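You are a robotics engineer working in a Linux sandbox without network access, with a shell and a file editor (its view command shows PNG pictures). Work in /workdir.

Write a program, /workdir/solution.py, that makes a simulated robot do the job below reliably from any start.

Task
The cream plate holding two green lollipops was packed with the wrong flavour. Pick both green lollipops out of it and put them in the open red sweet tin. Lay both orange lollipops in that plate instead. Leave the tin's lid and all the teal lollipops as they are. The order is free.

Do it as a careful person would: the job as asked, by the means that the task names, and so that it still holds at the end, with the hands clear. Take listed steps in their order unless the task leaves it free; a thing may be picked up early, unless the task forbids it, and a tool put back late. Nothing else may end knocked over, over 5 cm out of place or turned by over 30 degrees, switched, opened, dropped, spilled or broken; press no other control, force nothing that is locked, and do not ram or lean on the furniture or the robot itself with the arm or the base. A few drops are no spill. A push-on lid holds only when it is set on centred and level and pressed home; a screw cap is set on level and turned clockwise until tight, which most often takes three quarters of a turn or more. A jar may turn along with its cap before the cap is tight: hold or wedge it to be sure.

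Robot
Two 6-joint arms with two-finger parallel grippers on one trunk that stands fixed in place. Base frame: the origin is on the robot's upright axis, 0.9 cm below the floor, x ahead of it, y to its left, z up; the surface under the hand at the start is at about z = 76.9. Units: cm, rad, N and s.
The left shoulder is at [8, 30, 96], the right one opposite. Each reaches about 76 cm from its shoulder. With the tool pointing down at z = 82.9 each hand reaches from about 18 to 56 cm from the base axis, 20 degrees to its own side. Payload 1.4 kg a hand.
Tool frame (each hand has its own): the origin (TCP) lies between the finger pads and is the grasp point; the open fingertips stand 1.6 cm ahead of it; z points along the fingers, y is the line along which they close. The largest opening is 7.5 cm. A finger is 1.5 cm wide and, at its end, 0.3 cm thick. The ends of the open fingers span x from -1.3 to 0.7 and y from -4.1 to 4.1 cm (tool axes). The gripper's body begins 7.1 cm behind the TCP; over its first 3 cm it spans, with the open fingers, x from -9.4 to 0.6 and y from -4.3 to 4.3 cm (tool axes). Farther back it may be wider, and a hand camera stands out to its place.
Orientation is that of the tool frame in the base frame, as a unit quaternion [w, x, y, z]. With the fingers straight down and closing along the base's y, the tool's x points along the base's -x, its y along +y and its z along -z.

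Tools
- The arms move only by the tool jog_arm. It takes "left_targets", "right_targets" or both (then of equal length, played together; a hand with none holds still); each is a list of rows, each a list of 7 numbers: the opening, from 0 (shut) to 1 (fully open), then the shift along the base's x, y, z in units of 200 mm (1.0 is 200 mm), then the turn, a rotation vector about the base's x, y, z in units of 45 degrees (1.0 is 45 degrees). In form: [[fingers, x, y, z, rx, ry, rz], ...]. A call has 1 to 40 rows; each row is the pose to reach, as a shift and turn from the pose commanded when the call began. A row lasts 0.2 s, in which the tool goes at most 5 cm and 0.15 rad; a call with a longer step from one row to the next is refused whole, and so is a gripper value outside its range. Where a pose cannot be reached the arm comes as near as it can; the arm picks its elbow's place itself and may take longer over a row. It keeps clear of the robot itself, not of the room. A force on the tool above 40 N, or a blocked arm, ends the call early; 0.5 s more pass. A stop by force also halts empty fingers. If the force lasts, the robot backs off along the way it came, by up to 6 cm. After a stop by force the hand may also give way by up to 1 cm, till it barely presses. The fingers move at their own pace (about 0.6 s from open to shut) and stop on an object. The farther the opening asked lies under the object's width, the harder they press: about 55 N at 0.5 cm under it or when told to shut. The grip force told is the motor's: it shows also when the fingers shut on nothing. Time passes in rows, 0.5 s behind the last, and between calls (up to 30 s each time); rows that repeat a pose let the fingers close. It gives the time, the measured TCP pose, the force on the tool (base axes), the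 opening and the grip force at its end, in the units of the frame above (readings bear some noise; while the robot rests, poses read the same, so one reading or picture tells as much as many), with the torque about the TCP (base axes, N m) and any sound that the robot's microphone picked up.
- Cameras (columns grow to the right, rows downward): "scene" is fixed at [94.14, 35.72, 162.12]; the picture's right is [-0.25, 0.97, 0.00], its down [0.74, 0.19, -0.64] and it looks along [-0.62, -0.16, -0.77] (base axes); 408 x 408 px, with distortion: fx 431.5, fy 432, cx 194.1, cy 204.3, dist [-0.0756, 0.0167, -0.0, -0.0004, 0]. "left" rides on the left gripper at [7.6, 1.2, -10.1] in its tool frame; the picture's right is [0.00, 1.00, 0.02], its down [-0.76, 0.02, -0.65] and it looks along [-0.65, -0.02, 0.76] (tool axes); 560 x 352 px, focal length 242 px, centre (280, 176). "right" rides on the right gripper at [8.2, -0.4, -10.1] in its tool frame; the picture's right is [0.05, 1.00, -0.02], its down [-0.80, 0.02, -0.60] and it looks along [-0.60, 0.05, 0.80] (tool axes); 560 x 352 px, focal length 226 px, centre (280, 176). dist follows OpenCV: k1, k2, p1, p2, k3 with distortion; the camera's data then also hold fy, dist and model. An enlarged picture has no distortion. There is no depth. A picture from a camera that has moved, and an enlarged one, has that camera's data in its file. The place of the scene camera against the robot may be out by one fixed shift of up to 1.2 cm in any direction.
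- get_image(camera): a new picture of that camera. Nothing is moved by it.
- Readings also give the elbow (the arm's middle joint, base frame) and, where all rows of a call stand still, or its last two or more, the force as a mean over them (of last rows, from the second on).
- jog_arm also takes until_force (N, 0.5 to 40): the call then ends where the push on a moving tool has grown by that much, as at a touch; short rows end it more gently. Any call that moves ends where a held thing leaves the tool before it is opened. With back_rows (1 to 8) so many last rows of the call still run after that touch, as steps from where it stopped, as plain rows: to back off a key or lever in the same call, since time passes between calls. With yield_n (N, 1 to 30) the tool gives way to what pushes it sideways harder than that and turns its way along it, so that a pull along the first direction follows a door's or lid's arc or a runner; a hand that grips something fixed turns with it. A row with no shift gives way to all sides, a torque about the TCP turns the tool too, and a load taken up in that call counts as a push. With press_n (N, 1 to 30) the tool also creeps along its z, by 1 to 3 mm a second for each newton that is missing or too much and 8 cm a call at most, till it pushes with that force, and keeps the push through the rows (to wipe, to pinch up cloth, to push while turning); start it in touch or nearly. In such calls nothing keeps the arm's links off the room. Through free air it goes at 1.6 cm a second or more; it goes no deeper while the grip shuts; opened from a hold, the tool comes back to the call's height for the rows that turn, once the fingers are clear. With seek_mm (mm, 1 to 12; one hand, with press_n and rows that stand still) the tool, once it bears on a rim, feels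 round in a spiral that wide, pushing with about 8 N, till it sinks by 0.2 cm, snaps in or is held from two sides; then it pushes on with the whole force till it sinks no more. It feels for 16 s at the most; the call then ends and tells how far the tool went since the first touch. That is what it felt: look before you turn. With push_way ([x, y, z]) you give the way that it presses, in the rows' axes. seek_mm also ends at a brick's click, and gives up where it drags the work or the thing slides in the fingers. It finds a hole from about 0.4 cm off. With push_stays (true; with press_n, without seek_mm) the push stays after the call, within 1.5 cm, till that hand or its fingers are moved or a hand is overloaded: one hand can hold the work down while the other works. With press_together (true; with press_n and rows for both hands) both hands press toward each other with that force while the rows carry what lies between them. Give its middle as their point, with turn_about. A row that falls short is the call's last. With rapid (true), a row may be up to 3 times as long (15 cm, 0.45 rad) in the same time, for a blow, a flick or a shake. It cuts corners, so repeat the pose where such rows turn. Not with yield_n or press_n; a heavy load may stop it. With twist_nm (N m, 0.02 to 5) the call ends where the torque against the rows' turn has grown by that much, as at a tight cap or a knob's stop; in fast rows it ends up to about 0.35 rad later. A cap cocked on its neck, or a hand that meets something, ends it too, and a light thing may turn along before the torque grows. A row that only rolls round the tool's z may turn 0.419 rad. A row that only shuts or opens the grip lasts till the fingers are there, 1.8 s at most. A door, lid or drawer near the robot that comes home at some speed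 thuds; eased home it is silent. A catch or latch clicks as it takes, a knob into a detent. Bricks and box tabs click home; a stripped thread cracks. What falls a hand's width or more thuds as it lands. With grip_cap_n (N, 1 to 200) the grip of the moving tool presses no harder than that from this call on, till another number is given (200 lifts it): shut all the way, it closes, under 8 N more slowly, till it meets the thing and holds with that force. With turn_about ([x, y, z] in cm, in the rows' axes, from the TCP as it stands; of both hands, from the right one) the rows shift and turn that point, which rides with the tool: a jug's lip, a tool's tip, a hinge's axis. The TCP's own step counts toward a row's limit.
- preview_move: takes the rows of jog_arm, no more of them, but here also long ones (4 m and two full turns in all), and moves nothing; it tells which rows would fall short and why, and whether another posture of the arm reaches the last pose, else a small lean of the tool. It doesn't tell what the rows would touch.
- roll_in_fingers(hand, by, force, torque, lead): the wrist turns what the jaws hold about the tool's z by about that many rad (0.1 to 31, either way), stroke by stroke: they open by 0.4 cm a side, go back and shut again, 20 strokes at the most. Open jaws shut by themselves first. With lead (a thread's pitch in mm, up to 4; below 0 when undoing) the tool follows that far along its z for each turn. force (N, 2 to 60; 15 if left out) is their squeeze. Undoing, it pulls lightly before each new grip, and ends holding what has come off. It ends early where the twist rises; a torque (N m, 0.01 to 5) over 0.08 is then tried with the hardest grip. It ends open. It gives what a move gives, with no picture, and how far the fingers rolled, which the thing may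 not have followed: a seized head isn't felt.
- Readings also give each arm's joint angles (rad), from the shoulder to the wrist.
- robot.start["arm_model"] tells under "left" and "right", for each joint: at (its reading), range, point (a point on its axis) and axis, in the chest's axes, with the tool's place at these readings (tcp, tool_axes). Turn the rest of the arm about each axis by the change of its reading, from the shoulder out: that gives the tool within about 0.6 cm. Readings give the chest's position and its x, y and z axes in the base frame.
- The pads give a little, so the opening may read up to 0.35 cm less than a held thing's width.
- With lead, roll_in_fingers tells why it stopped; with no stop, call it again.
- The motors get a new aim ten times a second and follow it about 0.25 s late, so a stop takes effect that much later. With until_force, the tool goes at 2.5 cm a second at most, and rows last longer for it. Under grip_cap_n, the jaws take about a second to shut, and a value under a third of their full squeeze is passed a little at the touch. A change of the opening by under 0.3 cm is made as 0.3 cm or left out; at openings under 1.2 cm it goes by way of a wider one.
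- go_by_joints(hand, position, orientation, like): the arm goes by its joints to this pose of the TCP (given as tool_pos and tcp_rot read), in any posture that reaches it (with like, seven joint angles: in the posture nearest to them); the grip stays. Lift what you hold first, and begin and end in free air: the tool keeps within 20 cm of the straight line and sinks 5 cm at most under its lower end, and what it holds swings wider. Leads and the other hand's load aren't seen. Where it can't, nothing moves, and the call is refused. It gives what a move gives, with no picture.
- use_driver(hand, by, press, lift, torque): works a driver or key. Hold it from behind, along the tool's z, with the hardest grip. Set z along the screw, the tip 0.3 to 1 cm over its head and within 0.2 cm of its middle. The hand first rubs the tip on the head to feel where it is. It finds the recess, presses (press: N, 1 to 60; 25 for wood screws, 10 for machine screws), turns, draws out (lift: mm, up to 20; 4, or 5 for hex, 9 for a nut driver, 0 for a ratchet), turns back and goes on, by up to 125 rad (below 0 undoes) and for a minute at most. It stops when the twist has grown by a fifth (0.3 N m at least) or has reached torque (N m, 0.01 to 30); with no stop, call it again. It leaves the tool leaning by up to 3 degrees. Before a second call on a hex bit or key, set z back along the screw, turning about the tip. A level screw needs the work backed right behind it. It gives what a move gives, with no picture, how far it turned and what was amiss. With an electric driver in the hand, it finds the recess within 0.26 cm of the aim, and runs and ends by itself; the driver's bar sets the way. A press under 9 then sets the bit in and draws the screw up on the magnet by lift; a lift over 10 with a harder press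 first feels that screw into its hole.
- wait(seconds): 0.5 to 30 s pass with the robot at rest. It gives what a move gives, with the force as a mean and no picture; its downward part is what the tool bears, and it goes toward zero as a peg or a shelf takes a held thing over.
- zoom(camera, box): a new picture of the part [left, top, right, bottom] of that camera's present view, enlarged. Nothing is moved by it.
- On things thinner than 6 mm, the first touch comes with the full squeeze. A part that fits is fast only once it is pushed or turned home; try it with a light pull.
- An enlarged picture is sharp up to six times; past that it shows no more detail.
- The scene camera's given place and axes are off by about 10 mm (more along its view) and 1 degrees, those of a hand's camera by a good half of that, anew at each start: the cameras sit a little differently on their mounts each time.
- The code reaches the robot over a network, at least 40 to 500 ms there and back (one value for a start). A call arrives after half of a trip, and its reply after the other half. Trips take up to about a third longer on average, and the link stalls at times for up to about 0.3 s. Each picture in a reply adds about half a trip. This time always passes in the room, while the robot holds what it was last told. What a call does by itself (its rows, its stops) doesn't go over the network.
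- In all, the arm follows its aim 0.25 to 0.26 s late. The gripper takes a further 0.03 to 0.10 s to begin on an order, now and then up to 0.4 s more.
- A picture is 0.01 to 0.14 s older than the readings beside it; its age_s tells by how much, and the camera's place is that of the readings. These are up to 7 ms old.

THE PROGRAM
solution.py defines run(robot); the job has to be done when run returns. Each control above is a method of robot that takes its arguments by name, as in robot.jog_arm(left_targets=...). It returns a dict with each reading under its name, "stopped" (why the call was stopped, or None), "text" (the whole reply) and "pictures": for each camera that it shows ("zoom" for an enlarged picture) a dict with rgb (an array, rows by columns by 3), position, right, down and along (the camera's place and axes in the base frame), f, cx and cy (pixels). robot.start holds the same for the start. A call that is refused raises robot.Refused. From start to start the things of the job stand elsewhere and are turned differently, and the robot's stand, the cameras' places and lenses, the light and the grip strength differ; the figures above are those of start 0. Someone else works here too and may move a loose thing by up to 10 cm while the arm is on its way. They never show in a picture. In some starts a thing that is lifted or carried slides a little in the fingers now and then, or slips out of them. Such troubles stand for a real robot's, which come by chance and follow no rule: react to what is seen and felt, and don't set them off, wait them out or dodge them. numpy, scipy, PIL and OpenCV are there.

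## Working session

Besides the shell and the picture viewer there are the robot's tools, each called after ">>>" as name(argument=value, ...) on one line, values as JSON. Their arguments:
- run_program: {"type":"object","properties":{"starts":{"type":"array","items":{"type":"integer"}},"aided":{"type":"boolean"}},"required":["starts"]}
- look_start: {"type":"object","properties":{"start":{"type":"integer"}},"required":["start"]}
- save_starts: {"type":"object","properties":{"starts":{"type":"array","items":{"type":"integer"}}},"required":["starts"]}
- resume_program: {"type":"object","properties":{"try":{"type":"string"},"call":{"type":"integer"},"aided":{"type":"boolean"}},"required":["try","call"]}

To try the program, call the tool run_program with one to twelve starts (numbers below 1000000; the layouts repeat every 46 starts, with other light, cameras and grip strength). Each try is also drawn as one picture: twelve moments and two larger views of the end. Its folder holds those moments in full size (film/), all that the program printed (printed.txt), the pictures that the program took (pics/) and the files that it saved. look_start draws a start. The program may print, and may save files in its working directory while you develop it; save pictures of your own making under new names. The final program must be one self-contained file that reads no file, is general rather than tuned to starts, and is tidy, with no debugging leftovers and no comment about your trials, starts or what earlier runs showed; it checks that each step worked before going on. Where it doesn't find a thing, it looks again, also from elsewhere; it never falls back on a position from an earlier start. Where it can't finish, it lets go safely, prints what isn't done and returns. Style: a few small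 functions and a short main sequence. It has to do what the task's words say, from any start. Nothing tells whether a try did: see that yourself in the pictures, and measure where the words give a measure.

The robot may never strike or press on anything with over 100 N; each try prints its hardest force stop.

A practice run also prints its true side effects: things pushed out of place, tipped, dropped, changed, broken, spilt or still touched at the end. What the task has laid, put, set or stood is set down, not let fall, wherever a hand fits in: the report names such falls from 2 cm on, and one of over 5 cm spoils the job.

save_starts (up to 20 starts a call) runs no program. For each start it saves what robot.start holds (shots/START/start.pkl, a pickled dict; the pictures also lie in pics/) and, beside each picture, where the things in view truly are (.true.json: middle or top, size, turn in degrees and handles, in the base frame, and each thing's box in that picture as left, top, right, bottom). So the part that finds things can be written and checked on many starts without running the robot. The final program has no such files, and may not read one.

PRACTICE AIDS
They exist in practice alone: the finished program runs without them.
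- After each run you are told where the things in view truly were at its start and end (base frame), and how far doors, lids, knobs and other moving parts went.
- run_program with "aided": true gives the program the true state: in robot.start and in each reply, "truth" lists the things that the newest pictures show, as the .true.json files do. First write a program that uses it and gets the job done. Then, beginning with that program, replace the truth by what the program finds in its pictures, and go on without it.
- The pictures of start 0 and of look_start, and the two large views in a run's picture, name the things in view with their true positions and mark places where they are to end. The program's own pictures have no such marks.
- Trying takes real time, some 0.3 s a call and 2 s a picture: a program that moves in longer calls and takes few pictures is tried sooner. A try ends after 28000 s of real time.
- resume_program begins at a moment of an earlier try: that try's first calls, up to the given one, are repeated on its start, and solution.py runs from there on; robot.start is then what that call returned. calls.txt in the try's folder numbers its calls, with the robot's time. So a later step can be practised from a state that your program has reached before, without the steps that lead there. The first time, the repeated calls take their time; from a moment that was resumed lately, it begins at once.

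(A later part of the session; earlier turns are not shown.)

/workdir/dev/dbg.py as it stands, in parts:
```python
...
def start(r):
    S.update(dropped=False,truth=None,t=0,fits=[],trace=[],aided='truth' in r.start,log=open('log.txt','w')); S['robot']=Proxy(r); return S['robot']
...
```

View /workdir/dev/ends.png

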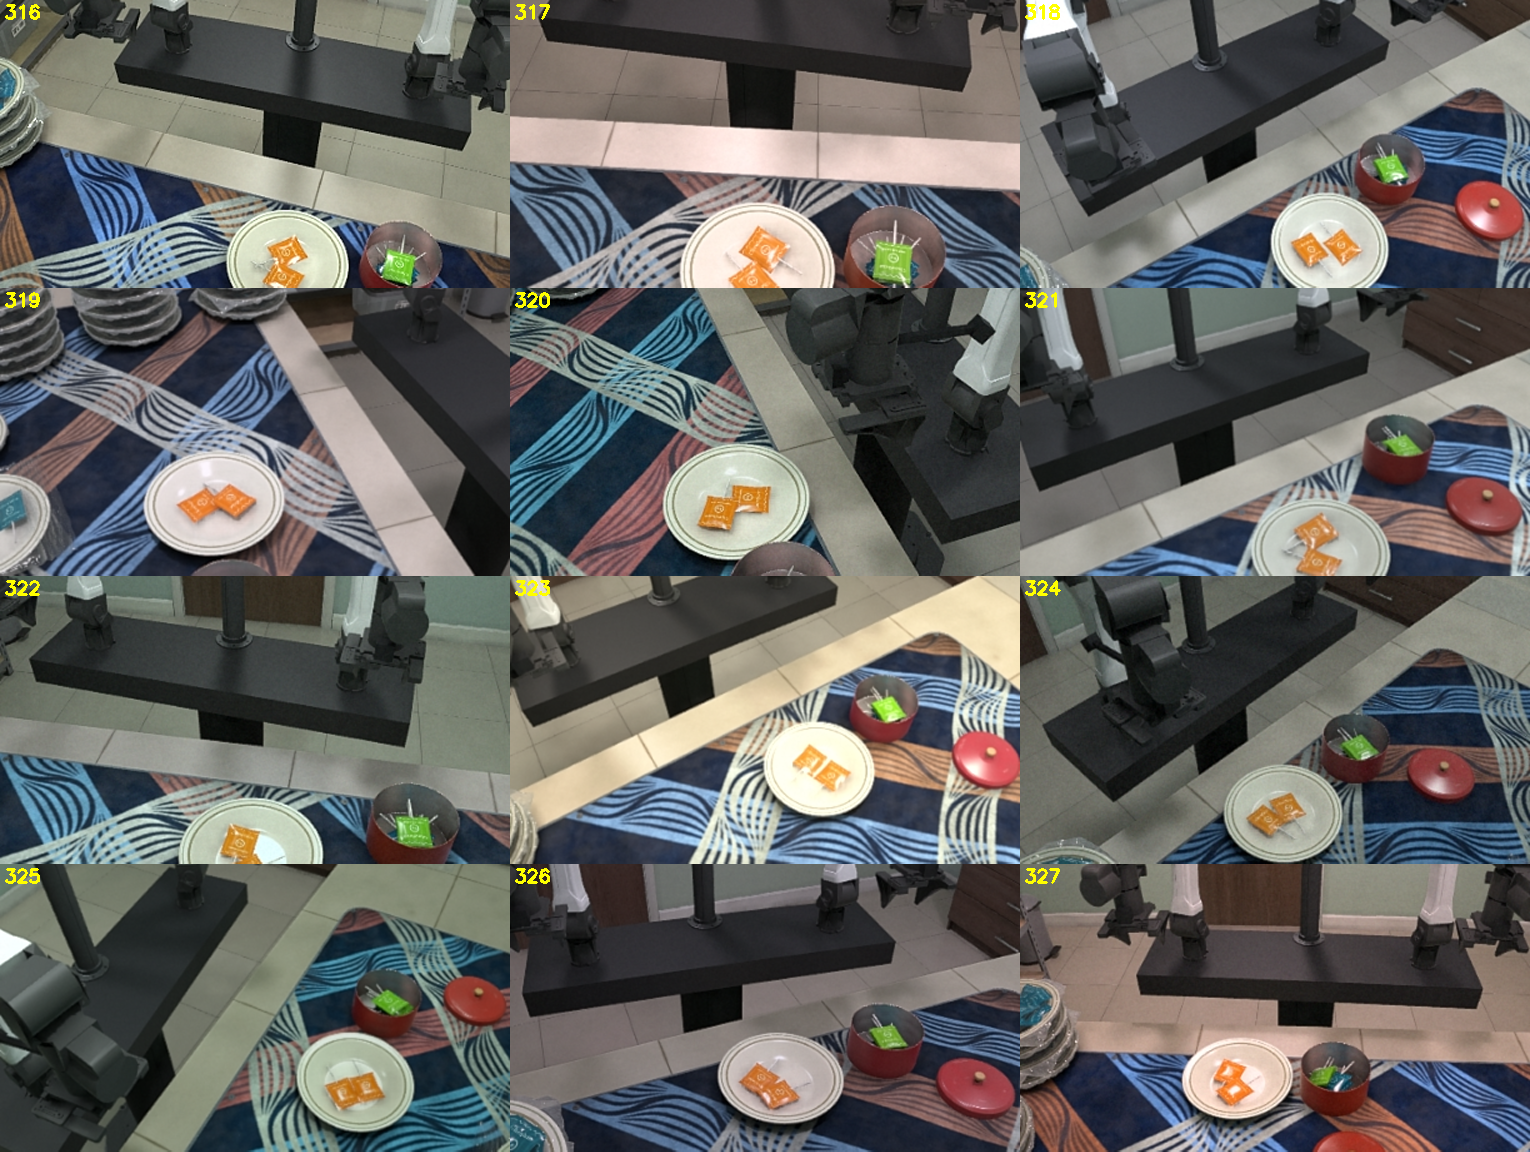

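View /workdir/runs/057_start327/film.png

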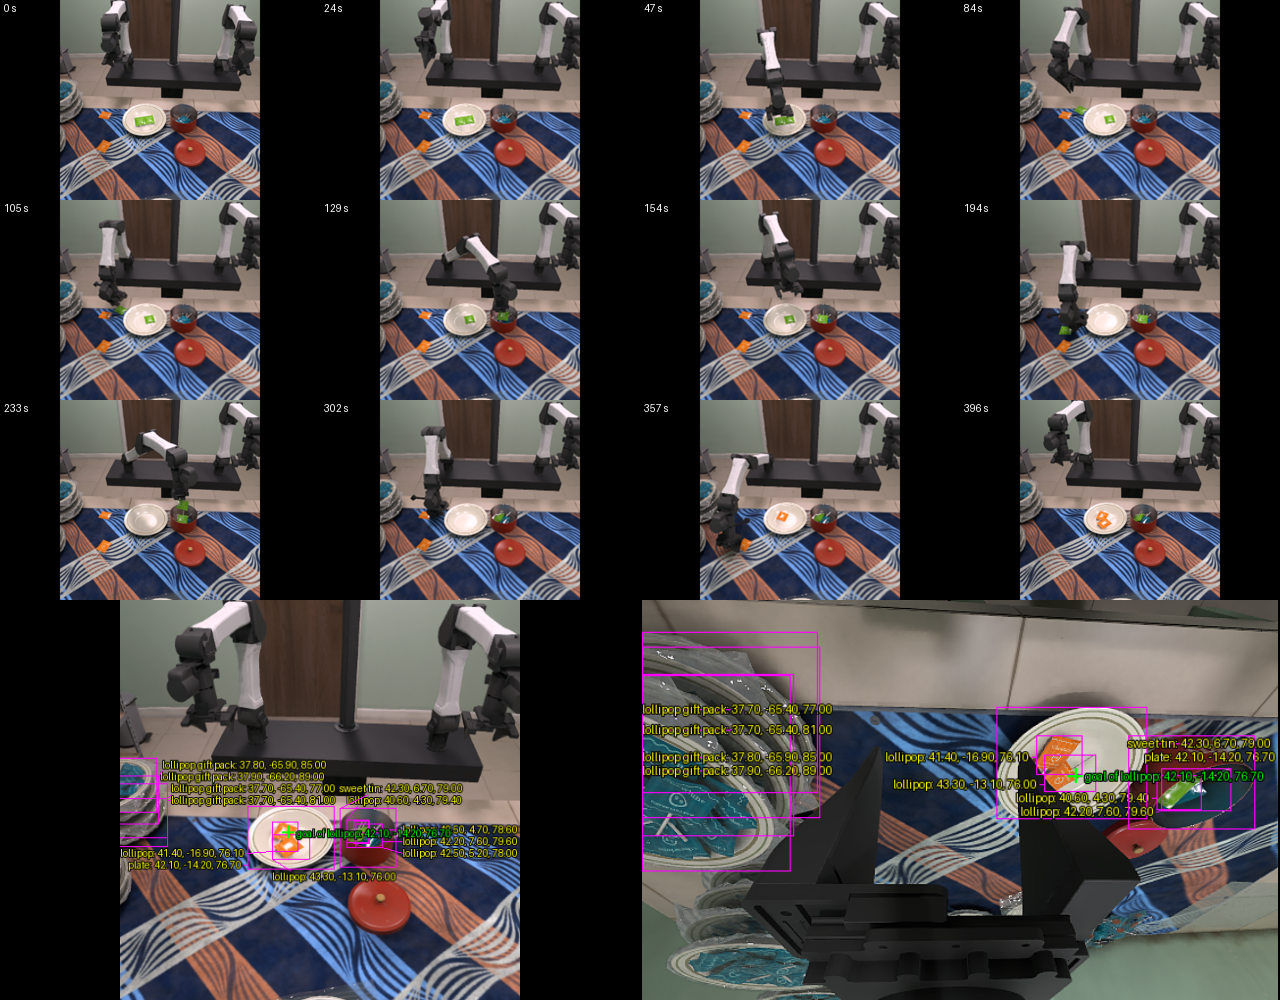

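View /workdir/runs/057_start318/film.png

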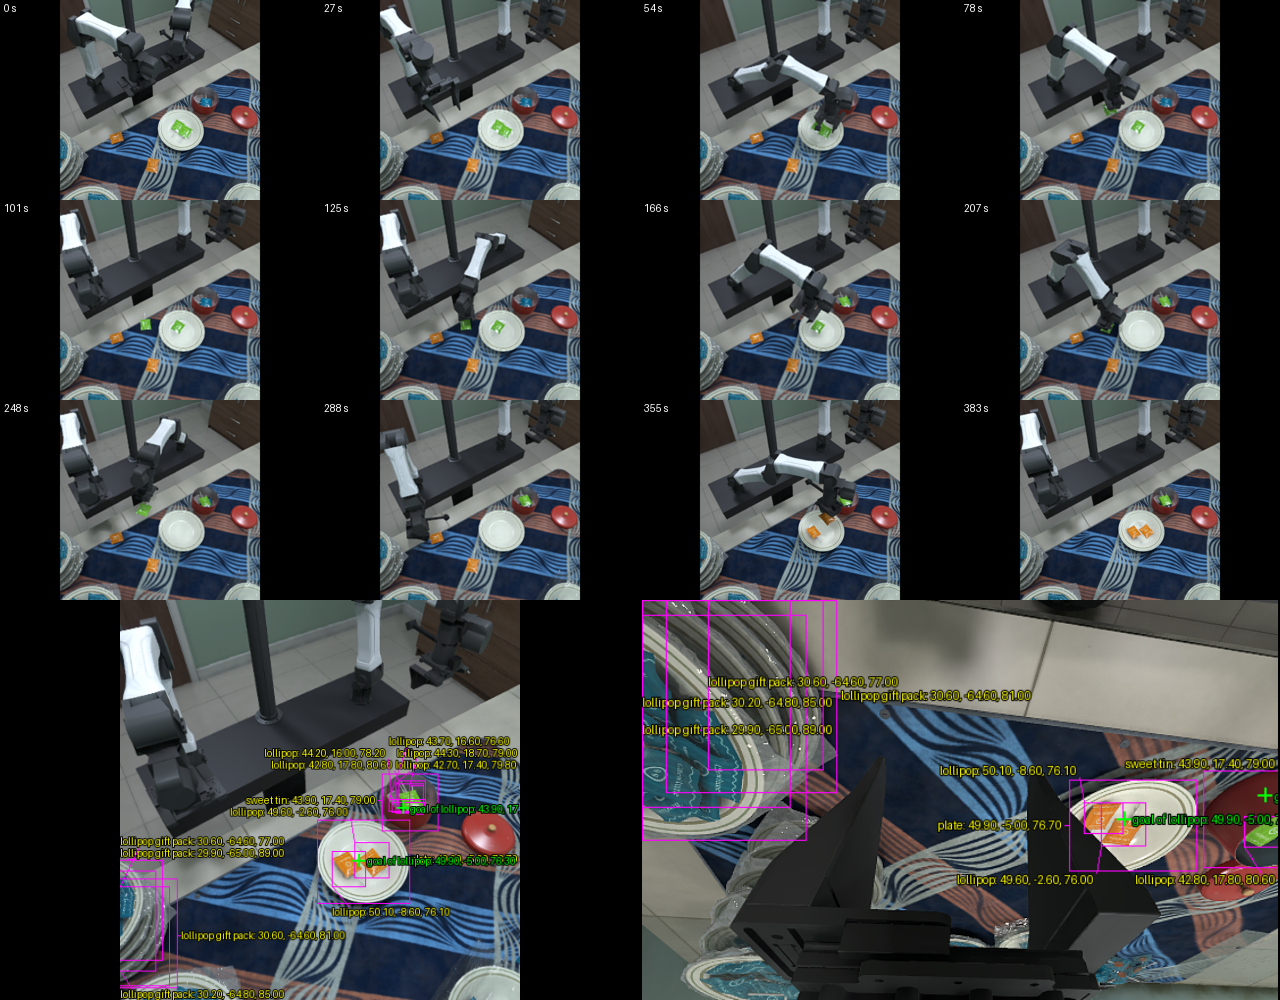

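```bash
cd /workdir && ls runs/057_start318 runs/057_start318/film; ls runs/057_start318/pics | head -120; grep -v -E "^[0-9]+ [0-9.]+ s (jog_arm|get_image|zoom)$" runs/057_start318/calls.txt; for d in runs/057_*; do echo $d $(wc -l < $d/calls.txt) $(tail -1 $d/calls.txt) $(cat $d/printed.txt); done
```

```text
runs/057_start318:
calls.txt
film
film.png
pics
printed.txt
solution.py

runs/057_start318/film:
00_0s.png
01_27s.png
02_54s.png
03_78s.png
04_101s.png
05_125s.png
06_166s.png
07_207s.png
08_248s.png
09_288s.png
10_355s.png
11_383s.png
000_left.json
000_left.png
000_right.json
000_right.png
000_scene.json
000_scene.png
009_left.json
009_left.png
011_left.json
011_left.png
013_left.json
013_left.png
016_left.json
016_left.png
022_right.json
022_right.png
024_right.json
024_right.png
027_right.json
027_right.png
029_right.json
029_right.png
033_scene.json
033_scene.png
034_zoom.json
034_zoom.png
035_zoom.json
035_zoom.png
036_zoom.json
036_zoom.png
037_zoom.json
037_zoom.png
042_right.json
042_right.png
044_right.json
044_right.png
058_right.json
058_right.png
092_scene.json
092_scene.png
093_zoom.json
093_zoom.png
094_zoom.json
094_zoom.png
095_zoom.json
095_zoom.png
096_zoom.json
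096_zoom.png
100_left.json
100_left.png
102_left.json
102_left.png
113_left.json
113_left.png
121_scene.json
121_scene.png
122_left.json
122_left.png
124_left.json
124_left.png
144_scene.json
144_scene.png
145_zoom.json
145_zoom.png
146_zoom.json
146_zoom.png
147_zoom.json
147_zoom.png
151_right.json
151_right.png
155_right.json
155_right.png
158_right.json
158_right.png
166_right.json
166_right.png
197_scene.json
197_scene.png
198_zoom.json
198_zoom.png
199_zoom.json
199_zoom.png
200_zoom.json
200_zoom.png
203_left.json
203_left.png
205_left.json
205_left.png
216_left.json
216_left.png
224_scene.json
224_scene.png
225_left.json
225_left.png
227_left.json
227_left.png
246_scene.json
246_scene.png
247_zoom.json
247_zoom.png
248_zoom.json
248_zoom.png
252_right.json
252_right.png
254_right.json
254_right.png
264_right.json
264_right.png
272_scene.json
272_scene.png
273_right.json
273_right.png
294_scene.json
294_scene.png
295_zoom.json
295_zoom.png
296_zoom.json
296_zoom.png
299_right.json
299_right.png
runs/057_start316 470 470 621.5 s zoom Done.
runs/057_start317 423 423 567.6 s zoom Done.
runs/057_start318 305 305 382.6 s zoom Done.
runs/057_start319 217 217 335.2 s zoom Done.
runs/057_start320 306 306 387.8 s zoom Done.
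runs/057_start321 362 362 530.0 s zoom Done.
runs/057_start322 207 207 229.4 s zoom Done.
runs/057_start323 215 215 292.3 s zoom Done.
runs/057_start324 312 312 343.5 s zoom Done.
runs/057_start325 305 305 410.0 s zoom Done.
runs/057_start326 212 212 270.1 s zoom Done.
runs/057_start327 324 324 396.0 s zoom Done.
```

```bash
cd /workdir && cat dev/build.sh; cat dev/sum.sh; cat dev/scenes.py; grep -n "#D" dev/main.py | cut -c1-220
```

```text
#!/bin/bash
# build.sh debug|final
cd /workdir
if [ "$1" = final ]; then grep -v '  #D$' dev/main.py > solution.py; else cp dev/main.py solution.py; fi
python3 -m py_compile solution.py && wc -l solution.py
#!/bin/bash
# sum.sh RUNPREFIX
for d in /workdir/runs/$1_start*; do echo "== $(basename $d) $(grep -c shut $d/log.txt) picks; cam $(grep 'camera error' $d/log.txt | sed 's/.*error//' | tr '\n' ' ') tinq $(grep ' aim ' $d/log.txt | awk '{print $NF}' | sort -n | head -1) pale $(grep ' pale ' $d/log.txt | awk '{print $NF}' | sort -n | head -1) $(grep -E ' down .*in tin' $d/log.txt | sed 's/.*in tin//' | tr '\n' ' ')"; grep -E "MISS|STOPPED|SOUND|lifted 0.0 |WORLD (left|right)" $d/log.txt | cut -c1-170; done
python3 - $1 <<'P'
import sys,glob,numpy as np
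for d in sorted(glob.glob(f'/workdir/runs/{sys.argv[1]}_start*')):
    T=[eval(l.split('TRUE')[1]) for l in open(d+'/log.txt') if 'TRUE' in l]; T=[t[0] for t in T if t]
    print(d.split('start')[1],'plate steps',' '.join('%.1f/%+.0f'%(np.hypot(*np.subtract(a[1],b[1])),(b[2]-a[2]+180)%360-180) for a,b in zip(T,T[1:])))
P
import sys,glob,json,cv2,numpy as np
# scenes.py run x y half t0 t1 [camera]
sys.path.insert(0,'/workdir/dev'); import main as M
d=sys.argv[1]; x,y,half,t0,t1=map(float,sys.argv[2:7]); cam=sys.argv[7] if len(sys.argv)>7 else 'scene'
calls=[l.split() for l in open(d+'/calls.txt')]; calls=[c for c in calls if c[3] in('get_image','zoom')]
pics=sorted(glob.glob(d+'/pics/*.png'),key=lambda p:int(p.split('/')[-1].split('_')[0]))[3:]; L=[]
for c,p in zip(calls,pics):
    if not t0<=float(c[1])<=t1: continue
    im=cv2.imread(p); j=json.load(open(p[:-3]+'json'))
    if cam=='scene' and 'scene' in p:
        v=M.View(dict(j,rgb=im)); P=np.array([x,y,77.]); u=v.project(P); h=half*v.pixels_per_cm(P)
        im=cv2.resize(cv2.getRectSubPix(im,(int(2*h),int(2*h*166/264)),tuple(map(float,u))),(264,166),interpolation=cv2.INTER_CUBIC)
    elif cam=='hand' and ('left' in p or 'right' in p): im=cv2.resize(im,(264,166),interpolation=cv2.INTER_AREA)
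    else: continue
    cv2.putText(im,f'{c[0]}: {c[1]} '+p.split('_')[-1][0],(2,12),0,0.45,(0,255,255),1); L.append(im)
print(len(L)); L=L[:36]
while len(L)%6: L.append(0*L[0])
cv2.imwrite('/workdir/dev/m.png',np.vstack([np.hstack(L[i:i+6]) for i in range(0,len(L),6)]))
9:import sys; sys.path.insert(0, '/workdir/dev'); import dbg  #D
235:        dbg.fit(view, colour, quality, pose)  #D
299:    dbg.fit(view, name, quality, pose)  #D
343:    dbg.say('camera error', error)  #D
374:        if not done: dbg.stopped(reply)  #D
409:        dbg.trace(self, tip, True)  #D
418:            dbg.trace(self, tip)  #D
641:    if best != last: dbg.say('plan', colour, pose[:4], best, np.degrees(LEANS[best[1]]), 'cost %.1f' % plans[best])  #D
653:    dbg.put = "yaw %.0f lean %s cost %.1f" % (np.degrees(spots[spot, 3]), np.degrees(LEANS[lean]), costs.min())  #D
765:    dbg.world(camera, world)  #D
815:        dbg.say('  seen', 'close' if close else 'far', error, np.degrees([wrap(seen[3] - pose[3]), *seen[4:]]).round())  #D
843:        dbg.fit(view, 'touch', quality, seen); dbg.say('  touch q %.2f' % quality, error, dbg.flush())  #D
864:        dbg.say('  NO STICK', arm.opening)  #D
868:    dbg.say('  shut', (arm.tip - point) @ turn('Z', pose[3]), 'F', arm.push, 'opening', arm.opening, dbg.flush())  #D
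872:    dbg.say('  lifted', arm.opening, dbg.held(arm, head))  #D
883:        dbg.say('  press', way, dbg.flush())  #D
888:    dbg.say('  slid', arm.tip - point, arm.push)  #D
897:    dbg.say('  pale %.2f' % np.percentile(paleness, 25, axis=0).max())  #D
906:    dbg.say('  scene', place, None if seen is None else seen - foot, dbg.quality())  #D
917:    dbg.say('  PLATE', None if seen is None else seen - world.plate, dbg.quality(), dbg.put)  #D
943:        dbg.say('  aim', height, None if seen is None else seen - world.tin, dbg.quality())  #D
969:    dbg.say('  over', dbg.put, dbg.held(arm, head))  #D
974:    dbg.say('  down', arm.tip - tip, arm.opening, dbg.flush(), dbg.held(arm, head))  #D
1022:            dbg.say('MISS', misses)  #D
1029:    robot = dbg.start(robot)  #D
1043:    dbg.end()  #D
```

```bash
cd /workdir && python3 - <<'E'
import re
rows=[l.split() for l in open('runs/057_start318/calls.txt')]
t0=0
out=[]
for r in rows:
    t=float(r[1]); out.append(f"{r[0]}:{r[3][0]}{t-t0:.1f}"); t0=t
print(' '.join(out))
E
```

```text
1:j4.0 2:j1.1 3:j2.9 4:j1.1 5:j3.5 6:j1.4 7:g0.2 8:j1.4 9:g0.2 10:j1.3 11:g0.2 12:j1.4 13:g0.2 14:j3.6 15:j1.1 16:j3.4 17:j1.9 18:g0.2 19:j1.4 20:g0.2 21:j1.4 22:g0.2 23:j1.4 24:g0.2 25:j3.6 26:j1.1 27:g0.2 28:z1.7 29:z1.5 30:z0.9 31:z1.0 32:j5.2 33:j1.1 34:g0.2 35:j3.6 36:g0.2 37:j3.9 38:j0.9 39:j0.9 40:j0.8 41:j0.9 42:j0.9 43:j0.9 44:j1.0 45:j1.1 46:j0.8 47:g0.2 48:j1.2 49:j0.9 50:j1.1 51:j1.3 52:j2.1 53:j4.7 54:j1.0 55:j0.9 56:j1.3 57:j0.9 58:j0.9 59:j0.9 60:j0.9 61:j0.9 62:j0.8 63:j0.9 64:j1.0 65:j0.9 66:j0.9 67:j0.9 68:j0.9 69:j0.9 70:j1.3 71:j1.8 72:j1.1 73:j4.1 74:j1.5 75:g0.2 76:z1.6 77:z1.0 78:z0.9 79:z0.9 80:j5.2 81:j1.1 82:g0.2 83:j2.5 84:g0.2 85:j2.4 86:j0.8 87:j1.0 88:j0.8 89:j0.9 90:j0.9 91:j0.9 92:j0.9 93:g0.2 94:j1.7 95:j1.4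 96:j1.1 97:j1.3 98:j1.7 99:j3.4 100:g0.1 101:g0.8 102:j1.8 103:g0.2 104:j1.5 105:j0.9 106:j0.8 107:j0.9 108:j0.9 109:j0.9 110:j0.9 111:j0.8 112:j0.9 113:j0.9 114:j0.9 115:j0.9 116:j1.3 117:j1.5 118:j1.1 119:j2.3 120:j1.5 121:g0.1 122:z1.7 123:z0.9 124:z0.9 125:j5.2 126:j1.1 127:g0.1 128:j2.9 129:j1.9 130:j1.1 131:g0.2 132:j2.9 133:g0.2 134:j2.9 135:j0.9 136:j0.9 137:j0.8 138:j0.9 139:j0.9 140:j0.9 141:g0.2 142:j1.3 143:j1.1 144:j1.1 145:j1.3 146:j2.2 147:j4.7 148:j1.3 149:j1.0 150:j1.2 151:j0.9 152:j0.9 153:j0.9 154:j0.9 155:j0.9 156:j0.9 157:j0.9 158:j0.9 159:j0.9 160:j0.9 161:j0.9 162:j0.9 163:j1.2 164:j2.0 165:j1.0 166:j4.3 167:j1.5 168:g0.2 169:z1.6 170:z0.9 171:z1.0 172:j4.6 173:j1.1 174:g0.1 175:j1.8 176:g0.3 177:j2.1 178:j0.9 179:j0.9 180:j0.9 181:j0.9 182:j0.9 183:j0.9 184:j0.9 185:j0.9 186:g0.1 187:j1.3 188:j1.1 189:j1.1 190:j1.3 191:j1.4 192:j2.7 193:g0.2 194:g0.8 195:j1.8 196:g0.2 197:j1.6 198:j0.8 199:j0.9 200:j0.9 201:j0.9 202:j0.9 203:j0.9 204:j0.9 205:j0.9 206:j0.9 207:j0.9 208:j0.9 209:j1.3 210:j1.3 211:j1.1 212:j2.5 213:j1.5 214:g0.1 215:z1.6 216:z0.8 217:j5.5 218:j1.1 219:j1.2 220:g0.2 221:j2.3 222:g0.2 223:j2.1 224:j0.9 225:j0.9 226:j0.8 227:j0.9 228:j0.9 229:j0.9 230:j0.9 231:g0.2 232:j1.6 233:j1.3 234:j1.3 235:j1.1 236:j1.6 237:j4.6 238:g0.1 239:g0.6 240:j1.4 241:j1.3 242:j0.9 243:j0.9 244:j0.9 245:j0.9 246:j0.9 247:j0.9 248:j0.9 249:j0.9 250:j0.9 251:j0.8 252:j0.9 253:j0.9 254:j1.3 255:j1.7 256:j1.1 257:j3.5 258:j1.9 259:g0.2 260:z1.5 261:z0.8 262:j4.2 263:j1.1 264:g0.2 265:j2.0 266:g0.1 267:j1.7 268:j0.9 269:j0.9 270:j0.9 271:j0.8 272:j0.9 273:g0.2 274:j1.7 275:j1.1 276:j1.1 277:j1.3 278:j1.5 279:j2.1 280:g0.2 281:g0.6 282:j1.3 283:j0.9 284:j1.3 285:j0.9 286:j1.0 287:j0.8 288:j0.9 289:j0.9 290:j0.9 291:j0.9 292:j0.9 293:j0.9 294:j0.9 295:j0.9 296:j0.9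 297:j0.9 298:j0.8 299:j1.3 300:j1.7 301:j1.1 302:j3.6 303:j1.5 304:g0.2 305:z1.5
```

```bash
cd /workdir && dev/build.sh debug && python3 dev/scenes.py runs/057_start316 48 -12 42 0 700 && cp dev/m.png dev/m316.png && python3 dev/scenes.py runs/057_start317 48 -12 42 0 700 && cp dev/m.png dev/m317.png && python3 dev/scenes.py runs/057_start321 48 -12 42 0 700 && cp dev/m.png dev/m321.png
```

```text
1043 solution.py
15
14
13
```

>>> run_program(starts=[318], aided=true)

```text
start 318: the program ran to its end; ended at 474 s after 395 calls; force stops 0; side effects: none; picture: runs/058_start318/film.png
truly, at the start (base frame, cm): lollipop middle [52.4, -5.2, 76.1], turned -70.0 degrees; tin top [43.9, 17.4, 75.4], turned -93.0 degrees; lollipop middle [47.5, -6.2, 76.0], turned -67.0 degrees; lollipop middle [32.5, -36.9, 75.4], turned -106.0 degrees; plate middle [49.4, -5.0, 76.7], turned -153.0 degrees; lollipop middle [54.4, -26.1, 75.4], turned 135.0 degrees; lollipop middle [44.1, 18.8, 79.0], turned 137.0 degrees; sweet tin middle [43.9, 17.4, 79.0], turned -93.0 degrees; lollipop middle [44.1, 16.0, 78.2], turned -138.0 degrees; lollipop middle [43.7, 18.2, 77.4], turned 157.0 degrees; lollipop middle [43.7, 16.6, 76.6], turned -158.0 degrees; lollipop middle [43.5, 17.5, 75.8], turned 177.0 degrees
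truly, at the end (base frame, cm): lollipop middle [43.3, 17.4, 79.8], turned 158.0 degrees; lollipop middle [42.9, 17.8, 80.6], turned 160.0 degrees; lollipop middle [52.0, -5.8, 76.0], turned -77.0 degrees; plate middle [49.4, -5.3, 76.7], turned -153.0 degrees; lollipop middle [46.1, -5.9, 76.1], turned 106.0 degrees; lollipop gift pack middle [29.9, -65.0, 89.0], turned -62.0 degrees; lollipop gift pack middle [30.2, -64.8, 85.0], turned 123.0 degrees; lollipop gift pack middle [30.6, -64.6, 81.0], turned -67.0 degrees; sweet tin middle [43.9, 17.4, 79.0], turned -93.0 degrees; lollipop middle [44.2, 18.8, 79.0], turned 137.0 degrees; lollipop middle [44.2, 16.0, 78.2], turned -138.0 degrees; lollipop gift pack middle [30.6, -64.6, 77.0], turned 123.0 degrees
Done.
t 470.3
```

```bash
cd /workdir && dev/sum.sh 058; cat > solution.py <<'E'
def run(robot):
    print(robot.start.get("stopped"))
    print(robot.start["text"][:900])
E
```

```text
== 058_start318 7 picks; cam  [-0.37 -0.33  0.54]  [0.07 0.04 0.09]  tinq 0.98 pale 0.99  [ 1.82 -0.94  4.9 ]  [ 1.12 -0.44  5.9 ] 
  249   lifted 0.0 | true-head [ 2.28 -6.83 -3.59] yaw 121.0 tilt 0
  249 MISS 1
  285 MISS 2
318 plate steps 0.3/+2 0.0/+0 0.3/-2 0.0/+0 0.0/+0 0.1/+0 0.0/+0 0.1/+0
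```

>>> resume_program(try="057_start318", call=148)

```text
start 318: the program ran to its end; ended at 198 s after 0 calls; force stops 0; side effects: lime lolly is still touched; picture: runs/059_start318/film.png
truly, at the start (base frame, cm): lollipop middle [52.4, -5.2, 76.1], turned -70.0 degrees; tin top [43.9, 17.4, 75.4], turned -93.0 degrees; lollipop middle [47.5, -6.2, 76.0], turned -67.0 degrees; lollipop middle [32.5, -36.9, 75.4], turned -106.0 degrees; plate middle [49.4, -5.0, 76.7], turned -153.0 degrees; lollipop middle [54.4, -26.1, 75.4], turned 135.0 degrees; lollipop middle [44.1, 18.8, 79.0], turned 137.0 degrees; sweet tin middle [43.9, 17.4, 79.0], turned -93.0 degrees; lollipop middle [44.1, 16.0, 78.2], turned -138.0 degrees; lollipop middle [43.7, 18.2, 77.4], turned 157.0 degrees; lollipop middle [43.7, 16.6, 76.6], turned -158.0 degrees; lollipop middle [43.5, 17.5, 75.8], turned 177.0 degrees
truly, at the end (base frame, cm): lollipop middle [42.9, 17.4, 79.8], turned 160.0 degrees; tin top [43.9, 17.4, 75.4], turned -93.0 degrees; lollipop middle [36.1, -15.9, 91.2], turned 122.0 degrees; lollipop middle [32.5, -36.9, 75.4], turned -106.0 degrees; plate middle [50.0, -4.9, 76.7], turned -151.0 degrees; lollipop middle [54.4, -26.1, 75.4], turned 135.0 degrees; lollipop middle [44.1, 18.8, 79.0], turned 137.0 degrees; sweet tin middle [43.9, 17.4, 79.0], turned -93.0 degrees; lollipop middle [44.1, 16.0, 78.2], turned -138.0 degrees; lollipop middle [43.7, 18.2, 77.4], turned 157.0 degrees; lollipop middle [43.7, 16.6, 76.6], turned -158.0 degrees; lollipop middle [43.5, 17.5, 75.8], turned 177.0 degrees
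None
t: 198.1
left_tool_pos: [24.36, 35.89, 101.58]
left_tcp_rot: [0.001, -0.001, 1.0, -0.003]
left_wrist_force: [2.5, 0.2, 1.6]
left_torque: [-0.02, -0.03, 0.05]
left_opening: 7.5
left_finger_force: 0.1
left_joint angles: [-0.258, -0.133, 0.0, 1.806, 1.468, 1.564, -0.257]
left_elbow: [4.6, 29.6, 122.2]
right_tool_pos: [35.05, -13.6, 92.55]
right_tcp_rot: [-0.002, 0.496, 0.868, -0.003]
right_wrist_force: [5.2, 2.6, 1.3]
right_torque: [0.04, 0.03, 0.05]
right_opening: 0.2
right_finger_force: 54.6
right_joint angles: [0.382, 0.274, 0.0, 1.731, 1.143, 1.571, 1.421]
right_elbow: [14.49, -26.61, 121.41]
right joints allow a turn about the tool's z of: [0.524, -3.665]
chest position: [0.0, -0.02, 96.0]
chest axes: [[1.0, 0.0, 0.0], [0.0, 1.0, 0.0], [0.0, 0.0, 1.0]]
```

View /workdir/dev/m316.png

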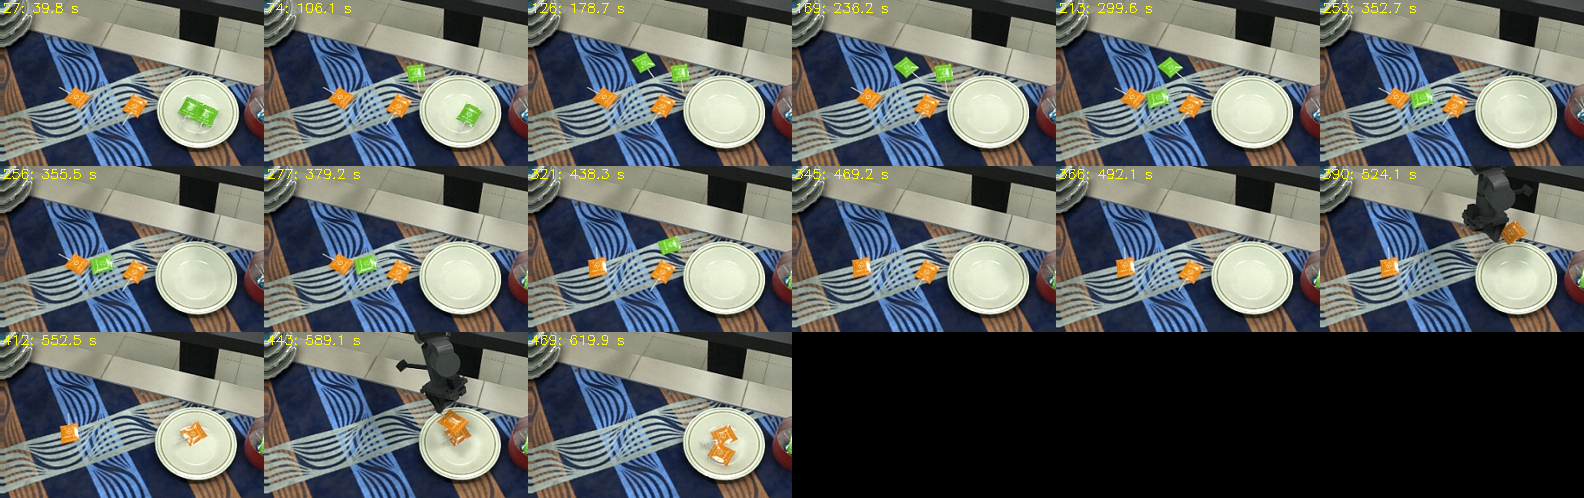

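View /workdir/dev/m317.png

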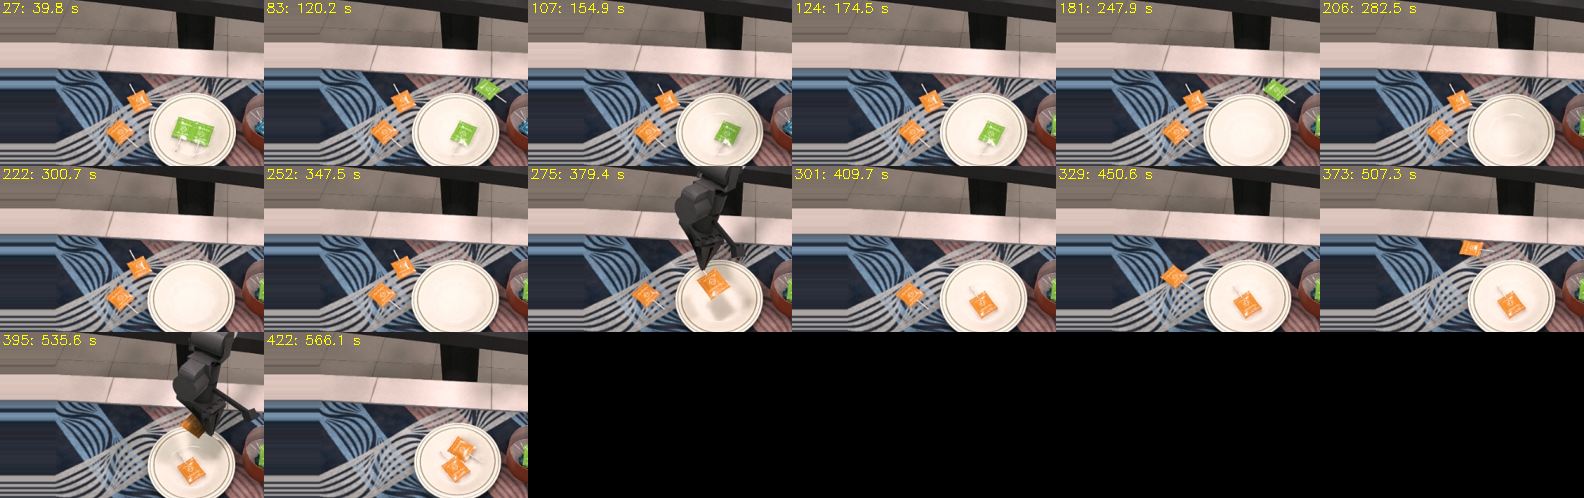

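View /workdir/dev/m321.png

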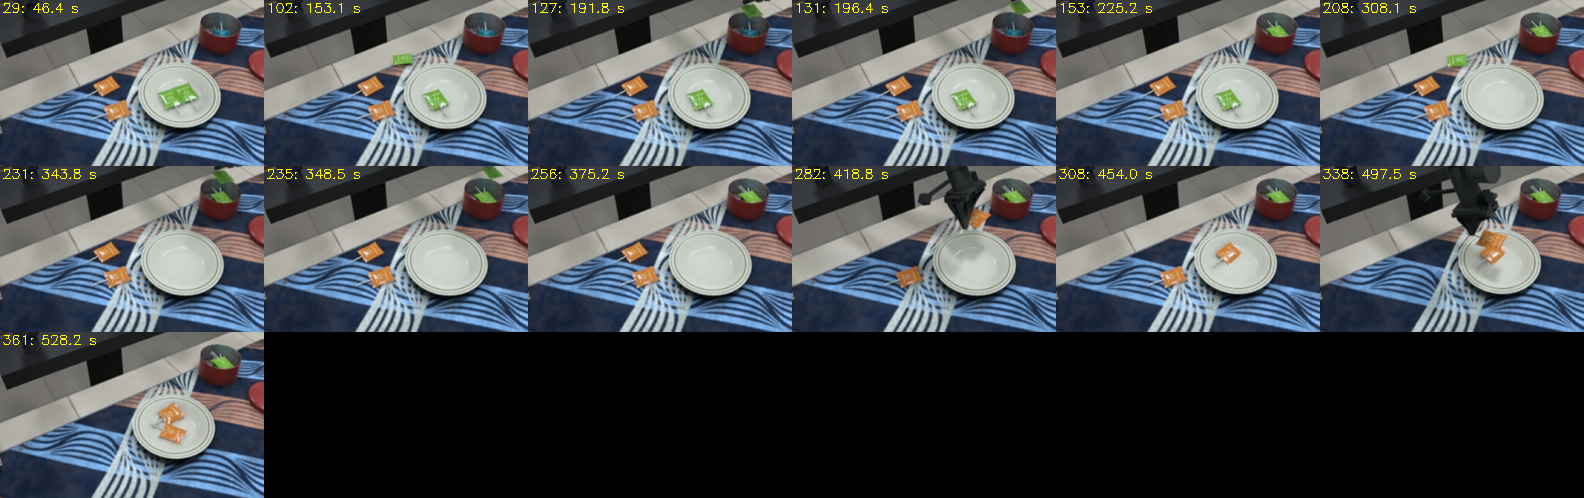

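>>> resume_program(try="057_start318", call=284)

```text
start 318: the program ran to its end; ended at 359 s after 0 calls; force stops 1, the hardest at 42 N; side effects: orange lolly is still touched; picture: runs/060_start318/film.png
truly, at the start (base frame, cm): lollipop middle [52.4, -5.2, 76.1], turned -70.0 degrees; tin top [43.9, 17.4, 75.4], turned -93.0 degrees; lollipop middle [47.5, -6.2, 76.0], turned -67.0 degrees; lollipop middle [32.5, -36.9, 75.4], turned -106.0 degrees; plate middle [49.4, -5.0, 76.7], turned -153.0 degrees; lollipop middle [54.4, -26.1, 75.4], turned 135.0 degrees; lollipop middle [44.1, 18.8, 79.0], turned 137.0 degrees; sweet tin middle [43.9, 17.4, 79.0], turned -93.0 degrees; lollipop middle [44.1, 16.0, 78.2], turned -138.0 degrees; lollipop middle [43.7, 18.2, 77.4], turned 157.0 degrees; lollipop middle [43.7, 16.6, 76.6], turned -158.0 degrees; lollipop middle [43.5, 17.5, 75.8], turned 177.0 degrees
truly, at the end (base frame, cm): lollipop middle [42.7, 17.4, 79.8], turned 160.0 degrees; lollipop middle [50.1, -8.6, 76.1], turned -2.0 degrees; plate middle [49.9, -5.0, 76.7], turned -151.0 degrees; lollipop middle [50.5, -2.2, 81.0], turned -180.0 degrees; lollipop middle [44.3, 18.7, 79.0], turned 137.0 degrees; lollipop middle [44.2, 16.0, 78.2], turned -137.0 degrees; lollipop middle [43.8, 18.1, 77.4], turned 158.0 degrees; sweet tin middle [43.9, 17.4, 79.0], turned -93.0 degrees; lid middle [64.3, 30.3, 77.2], turned -113.0 degrees
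None
t: 359.2
left_tool_pos: [24.43, 35.82, 101.75]
left_tcp_rot: [-0.002, 0.001, 1.0, -0.001]
left_wrist_force: [-0.1, 0.3, 0.0]
left_torque: [-0.01, -0.02, 0.01]
left_opening: 7.5
left_finger_force: 0.1
left_joint angles: [-0.25, -0.127, 0.0, 1.796, 1.477, 1.571, -0.251]
left_elbow: [4.7, 29.7, 122.2]
right_tool_pos: [48.2, -1.36, 82.64]
right_tcp_rot: [0.085, 0.002, 0.996, 0.002]
right_wrist_force: [-11.1, -7.1, -0.5]
right_torque: [0.01, 0.0, 0.01]
right_opening: 0.17
right_finger_force: 54.6
right_joint angles: [0.579, 1.138, 0.0, 0.674, 1.187, 1.66, 0.578]
right_elbow: [27.69, -15.81, 107.11]
right joints allow a turn about the tool's z of: [1.396, -2.618]
chest position: [0.0, -0.02, 96.0]
chest axes: [[1.0, 0.0, 0.0], [0.0, 1.0, 0.0], [0.0, 0.0, 1.0]]
stops so far: 1, the hardest at 42 N
```

>>> resume_program(try="057_start318", call=233)

```text
start 318: the program ran to its end; ended at 298 s after 0 calls; force stops 1, the hardest at 42 N; side effects: none; picture: runs/061_start318/film.png
truly, at the start (base frame, cm): lollipop middle [52.4, -5.2, 76.1], turned -70.0 degrees; tin top [43.9, 17.4, 75.4], turned -93.0 degrees; lollipop middle [47.5, -6.2, 76.0], turned -67.0 degrees; lollipop middle [32.5, -36.9, 75.4], turned -106.0 degrees; plate middle [49.4, -5.0, 76.7], turned -153.0 degrees; lollipop middle [54.4, -26.1, 75.4], turned 135.0 degrees; lollipop middle [44.1, 18.8, 79.0], turned 137.0 degrees; sweet tin middle [43.9, 17.4, 79.0], turned -93.0 degrees; lollipop middle [44.1, 16.0, 78.2], turned -138.0 degrees; lollipop middle [43.7, 18.2, 77.4], turned 157.0 degrees; lollipop middle [43.7, 16.6, 76.6], turned -158.0 degrees; lollipop middle [43.5, 17.5, 75.8], turned 177.0 degrees
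truly, at the end (base frame, cm): lollipop middle [42.7, 17.4, 79.8], turned 160.0 degrees; lollipop middle [42.8, 17.8, 80.6], turned 160.0 degrees; lollipop middle [31.6, -36.6, 75.4], turned -105.0 degrees; plate middle [50.0, -4.9, 76.7], turned -151.0 degrees; lollipop middle [54.4, -26.1, 75.4], turned 135.0 degrees; lollipop gift pack middle [30.6, -64.6, 77.0], turned 123.0 degrees; lollipop gift pack middle [30.6, -64.6, 81.0], turned -67.0 degrees; lollipop gift pack middle [30.2, -64.8, 85.0], turned 123.0 degrees; lollipop gift pack middle [29.9, -65.0, 89.0], turned -62.0 degrees; sweet tin middle [43.9, 17.4, 79.0], turned -93.0 degrees; lollipop middle [44.3, 18.7, 79.0], turned 137.0 degrees; lollipop middle [44.2, 16.0, 78.2], turned -137.0 degrees; lollipop middle [43.8, 18.1, 77.4], turned 158.0 degrees; lollipop middle [43.7, 16.6, 76.6], turned -158.0 degrees; lollipop gift pack middle [63.1, -59.5, 77.0], turned 152.0 degrees; lollipop gift pack middle [64.1, -58.8, 81.0], turned 142.0 degrees
stopped in row 1 (right hand): the force on the tool passed its limit at 42 N (the readings are from after the stop); the commanded pose is now the measured one
t: 297.5
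left_tool_pos: [24.43, 35.82, 101.75]
left_tcp_rot: [-0.002, 0.001, 1.0, -0.001]
left_wrist_force: [-0.1, 0.3, 0.0]
left_torque: [-0.01, -0.02, 0.01]
left_opening: 7.5
left_finger_force: 0.1
left_joint angles: [-0.25, -0.127, 0.0, 1.796, 1.477, 1.571, -0.251]
left_elbow: [4.7, 29.7, 122.2]
right_tool_pos: [31.16, -39.3, 76.99]
right_tcp_rot: [0.157, 0.796, 0.578, -0.085]
right_wrist_force: [0.4, 0.4, 1.7]
right_torque: [0.03, 0.05, -0.01]
right_opening: 1.0
right_finger_force: 0.1
right_joint angles: [-0.312, 0.236, 0.0, 2.517, 0.229, 1.895, 1.548]
right_elbow: [13.79, -32.51, 121.71]
right joints allow a turn about the tool's z of: [0.349, -3.84]
chest position: [0.0, -0.02, 96.0]
chest axes: [[1.0, 0.0, 0.0], [0.0, 1.0, 0.0], [0.0, 0.0, 1.0]]
stops so far: 1, the hardest at 42 N
stopped in row 1 (right hand): the force on the tool passed its limit at 42 N (the readings are fro
```

```bash
cd /workdir && cp dev/final_057.py solution.py && cmp solution.py runs/057_start318/solution.py && echo identical && wc -l solution.py
```

```text
identical
1017 solution.py
```

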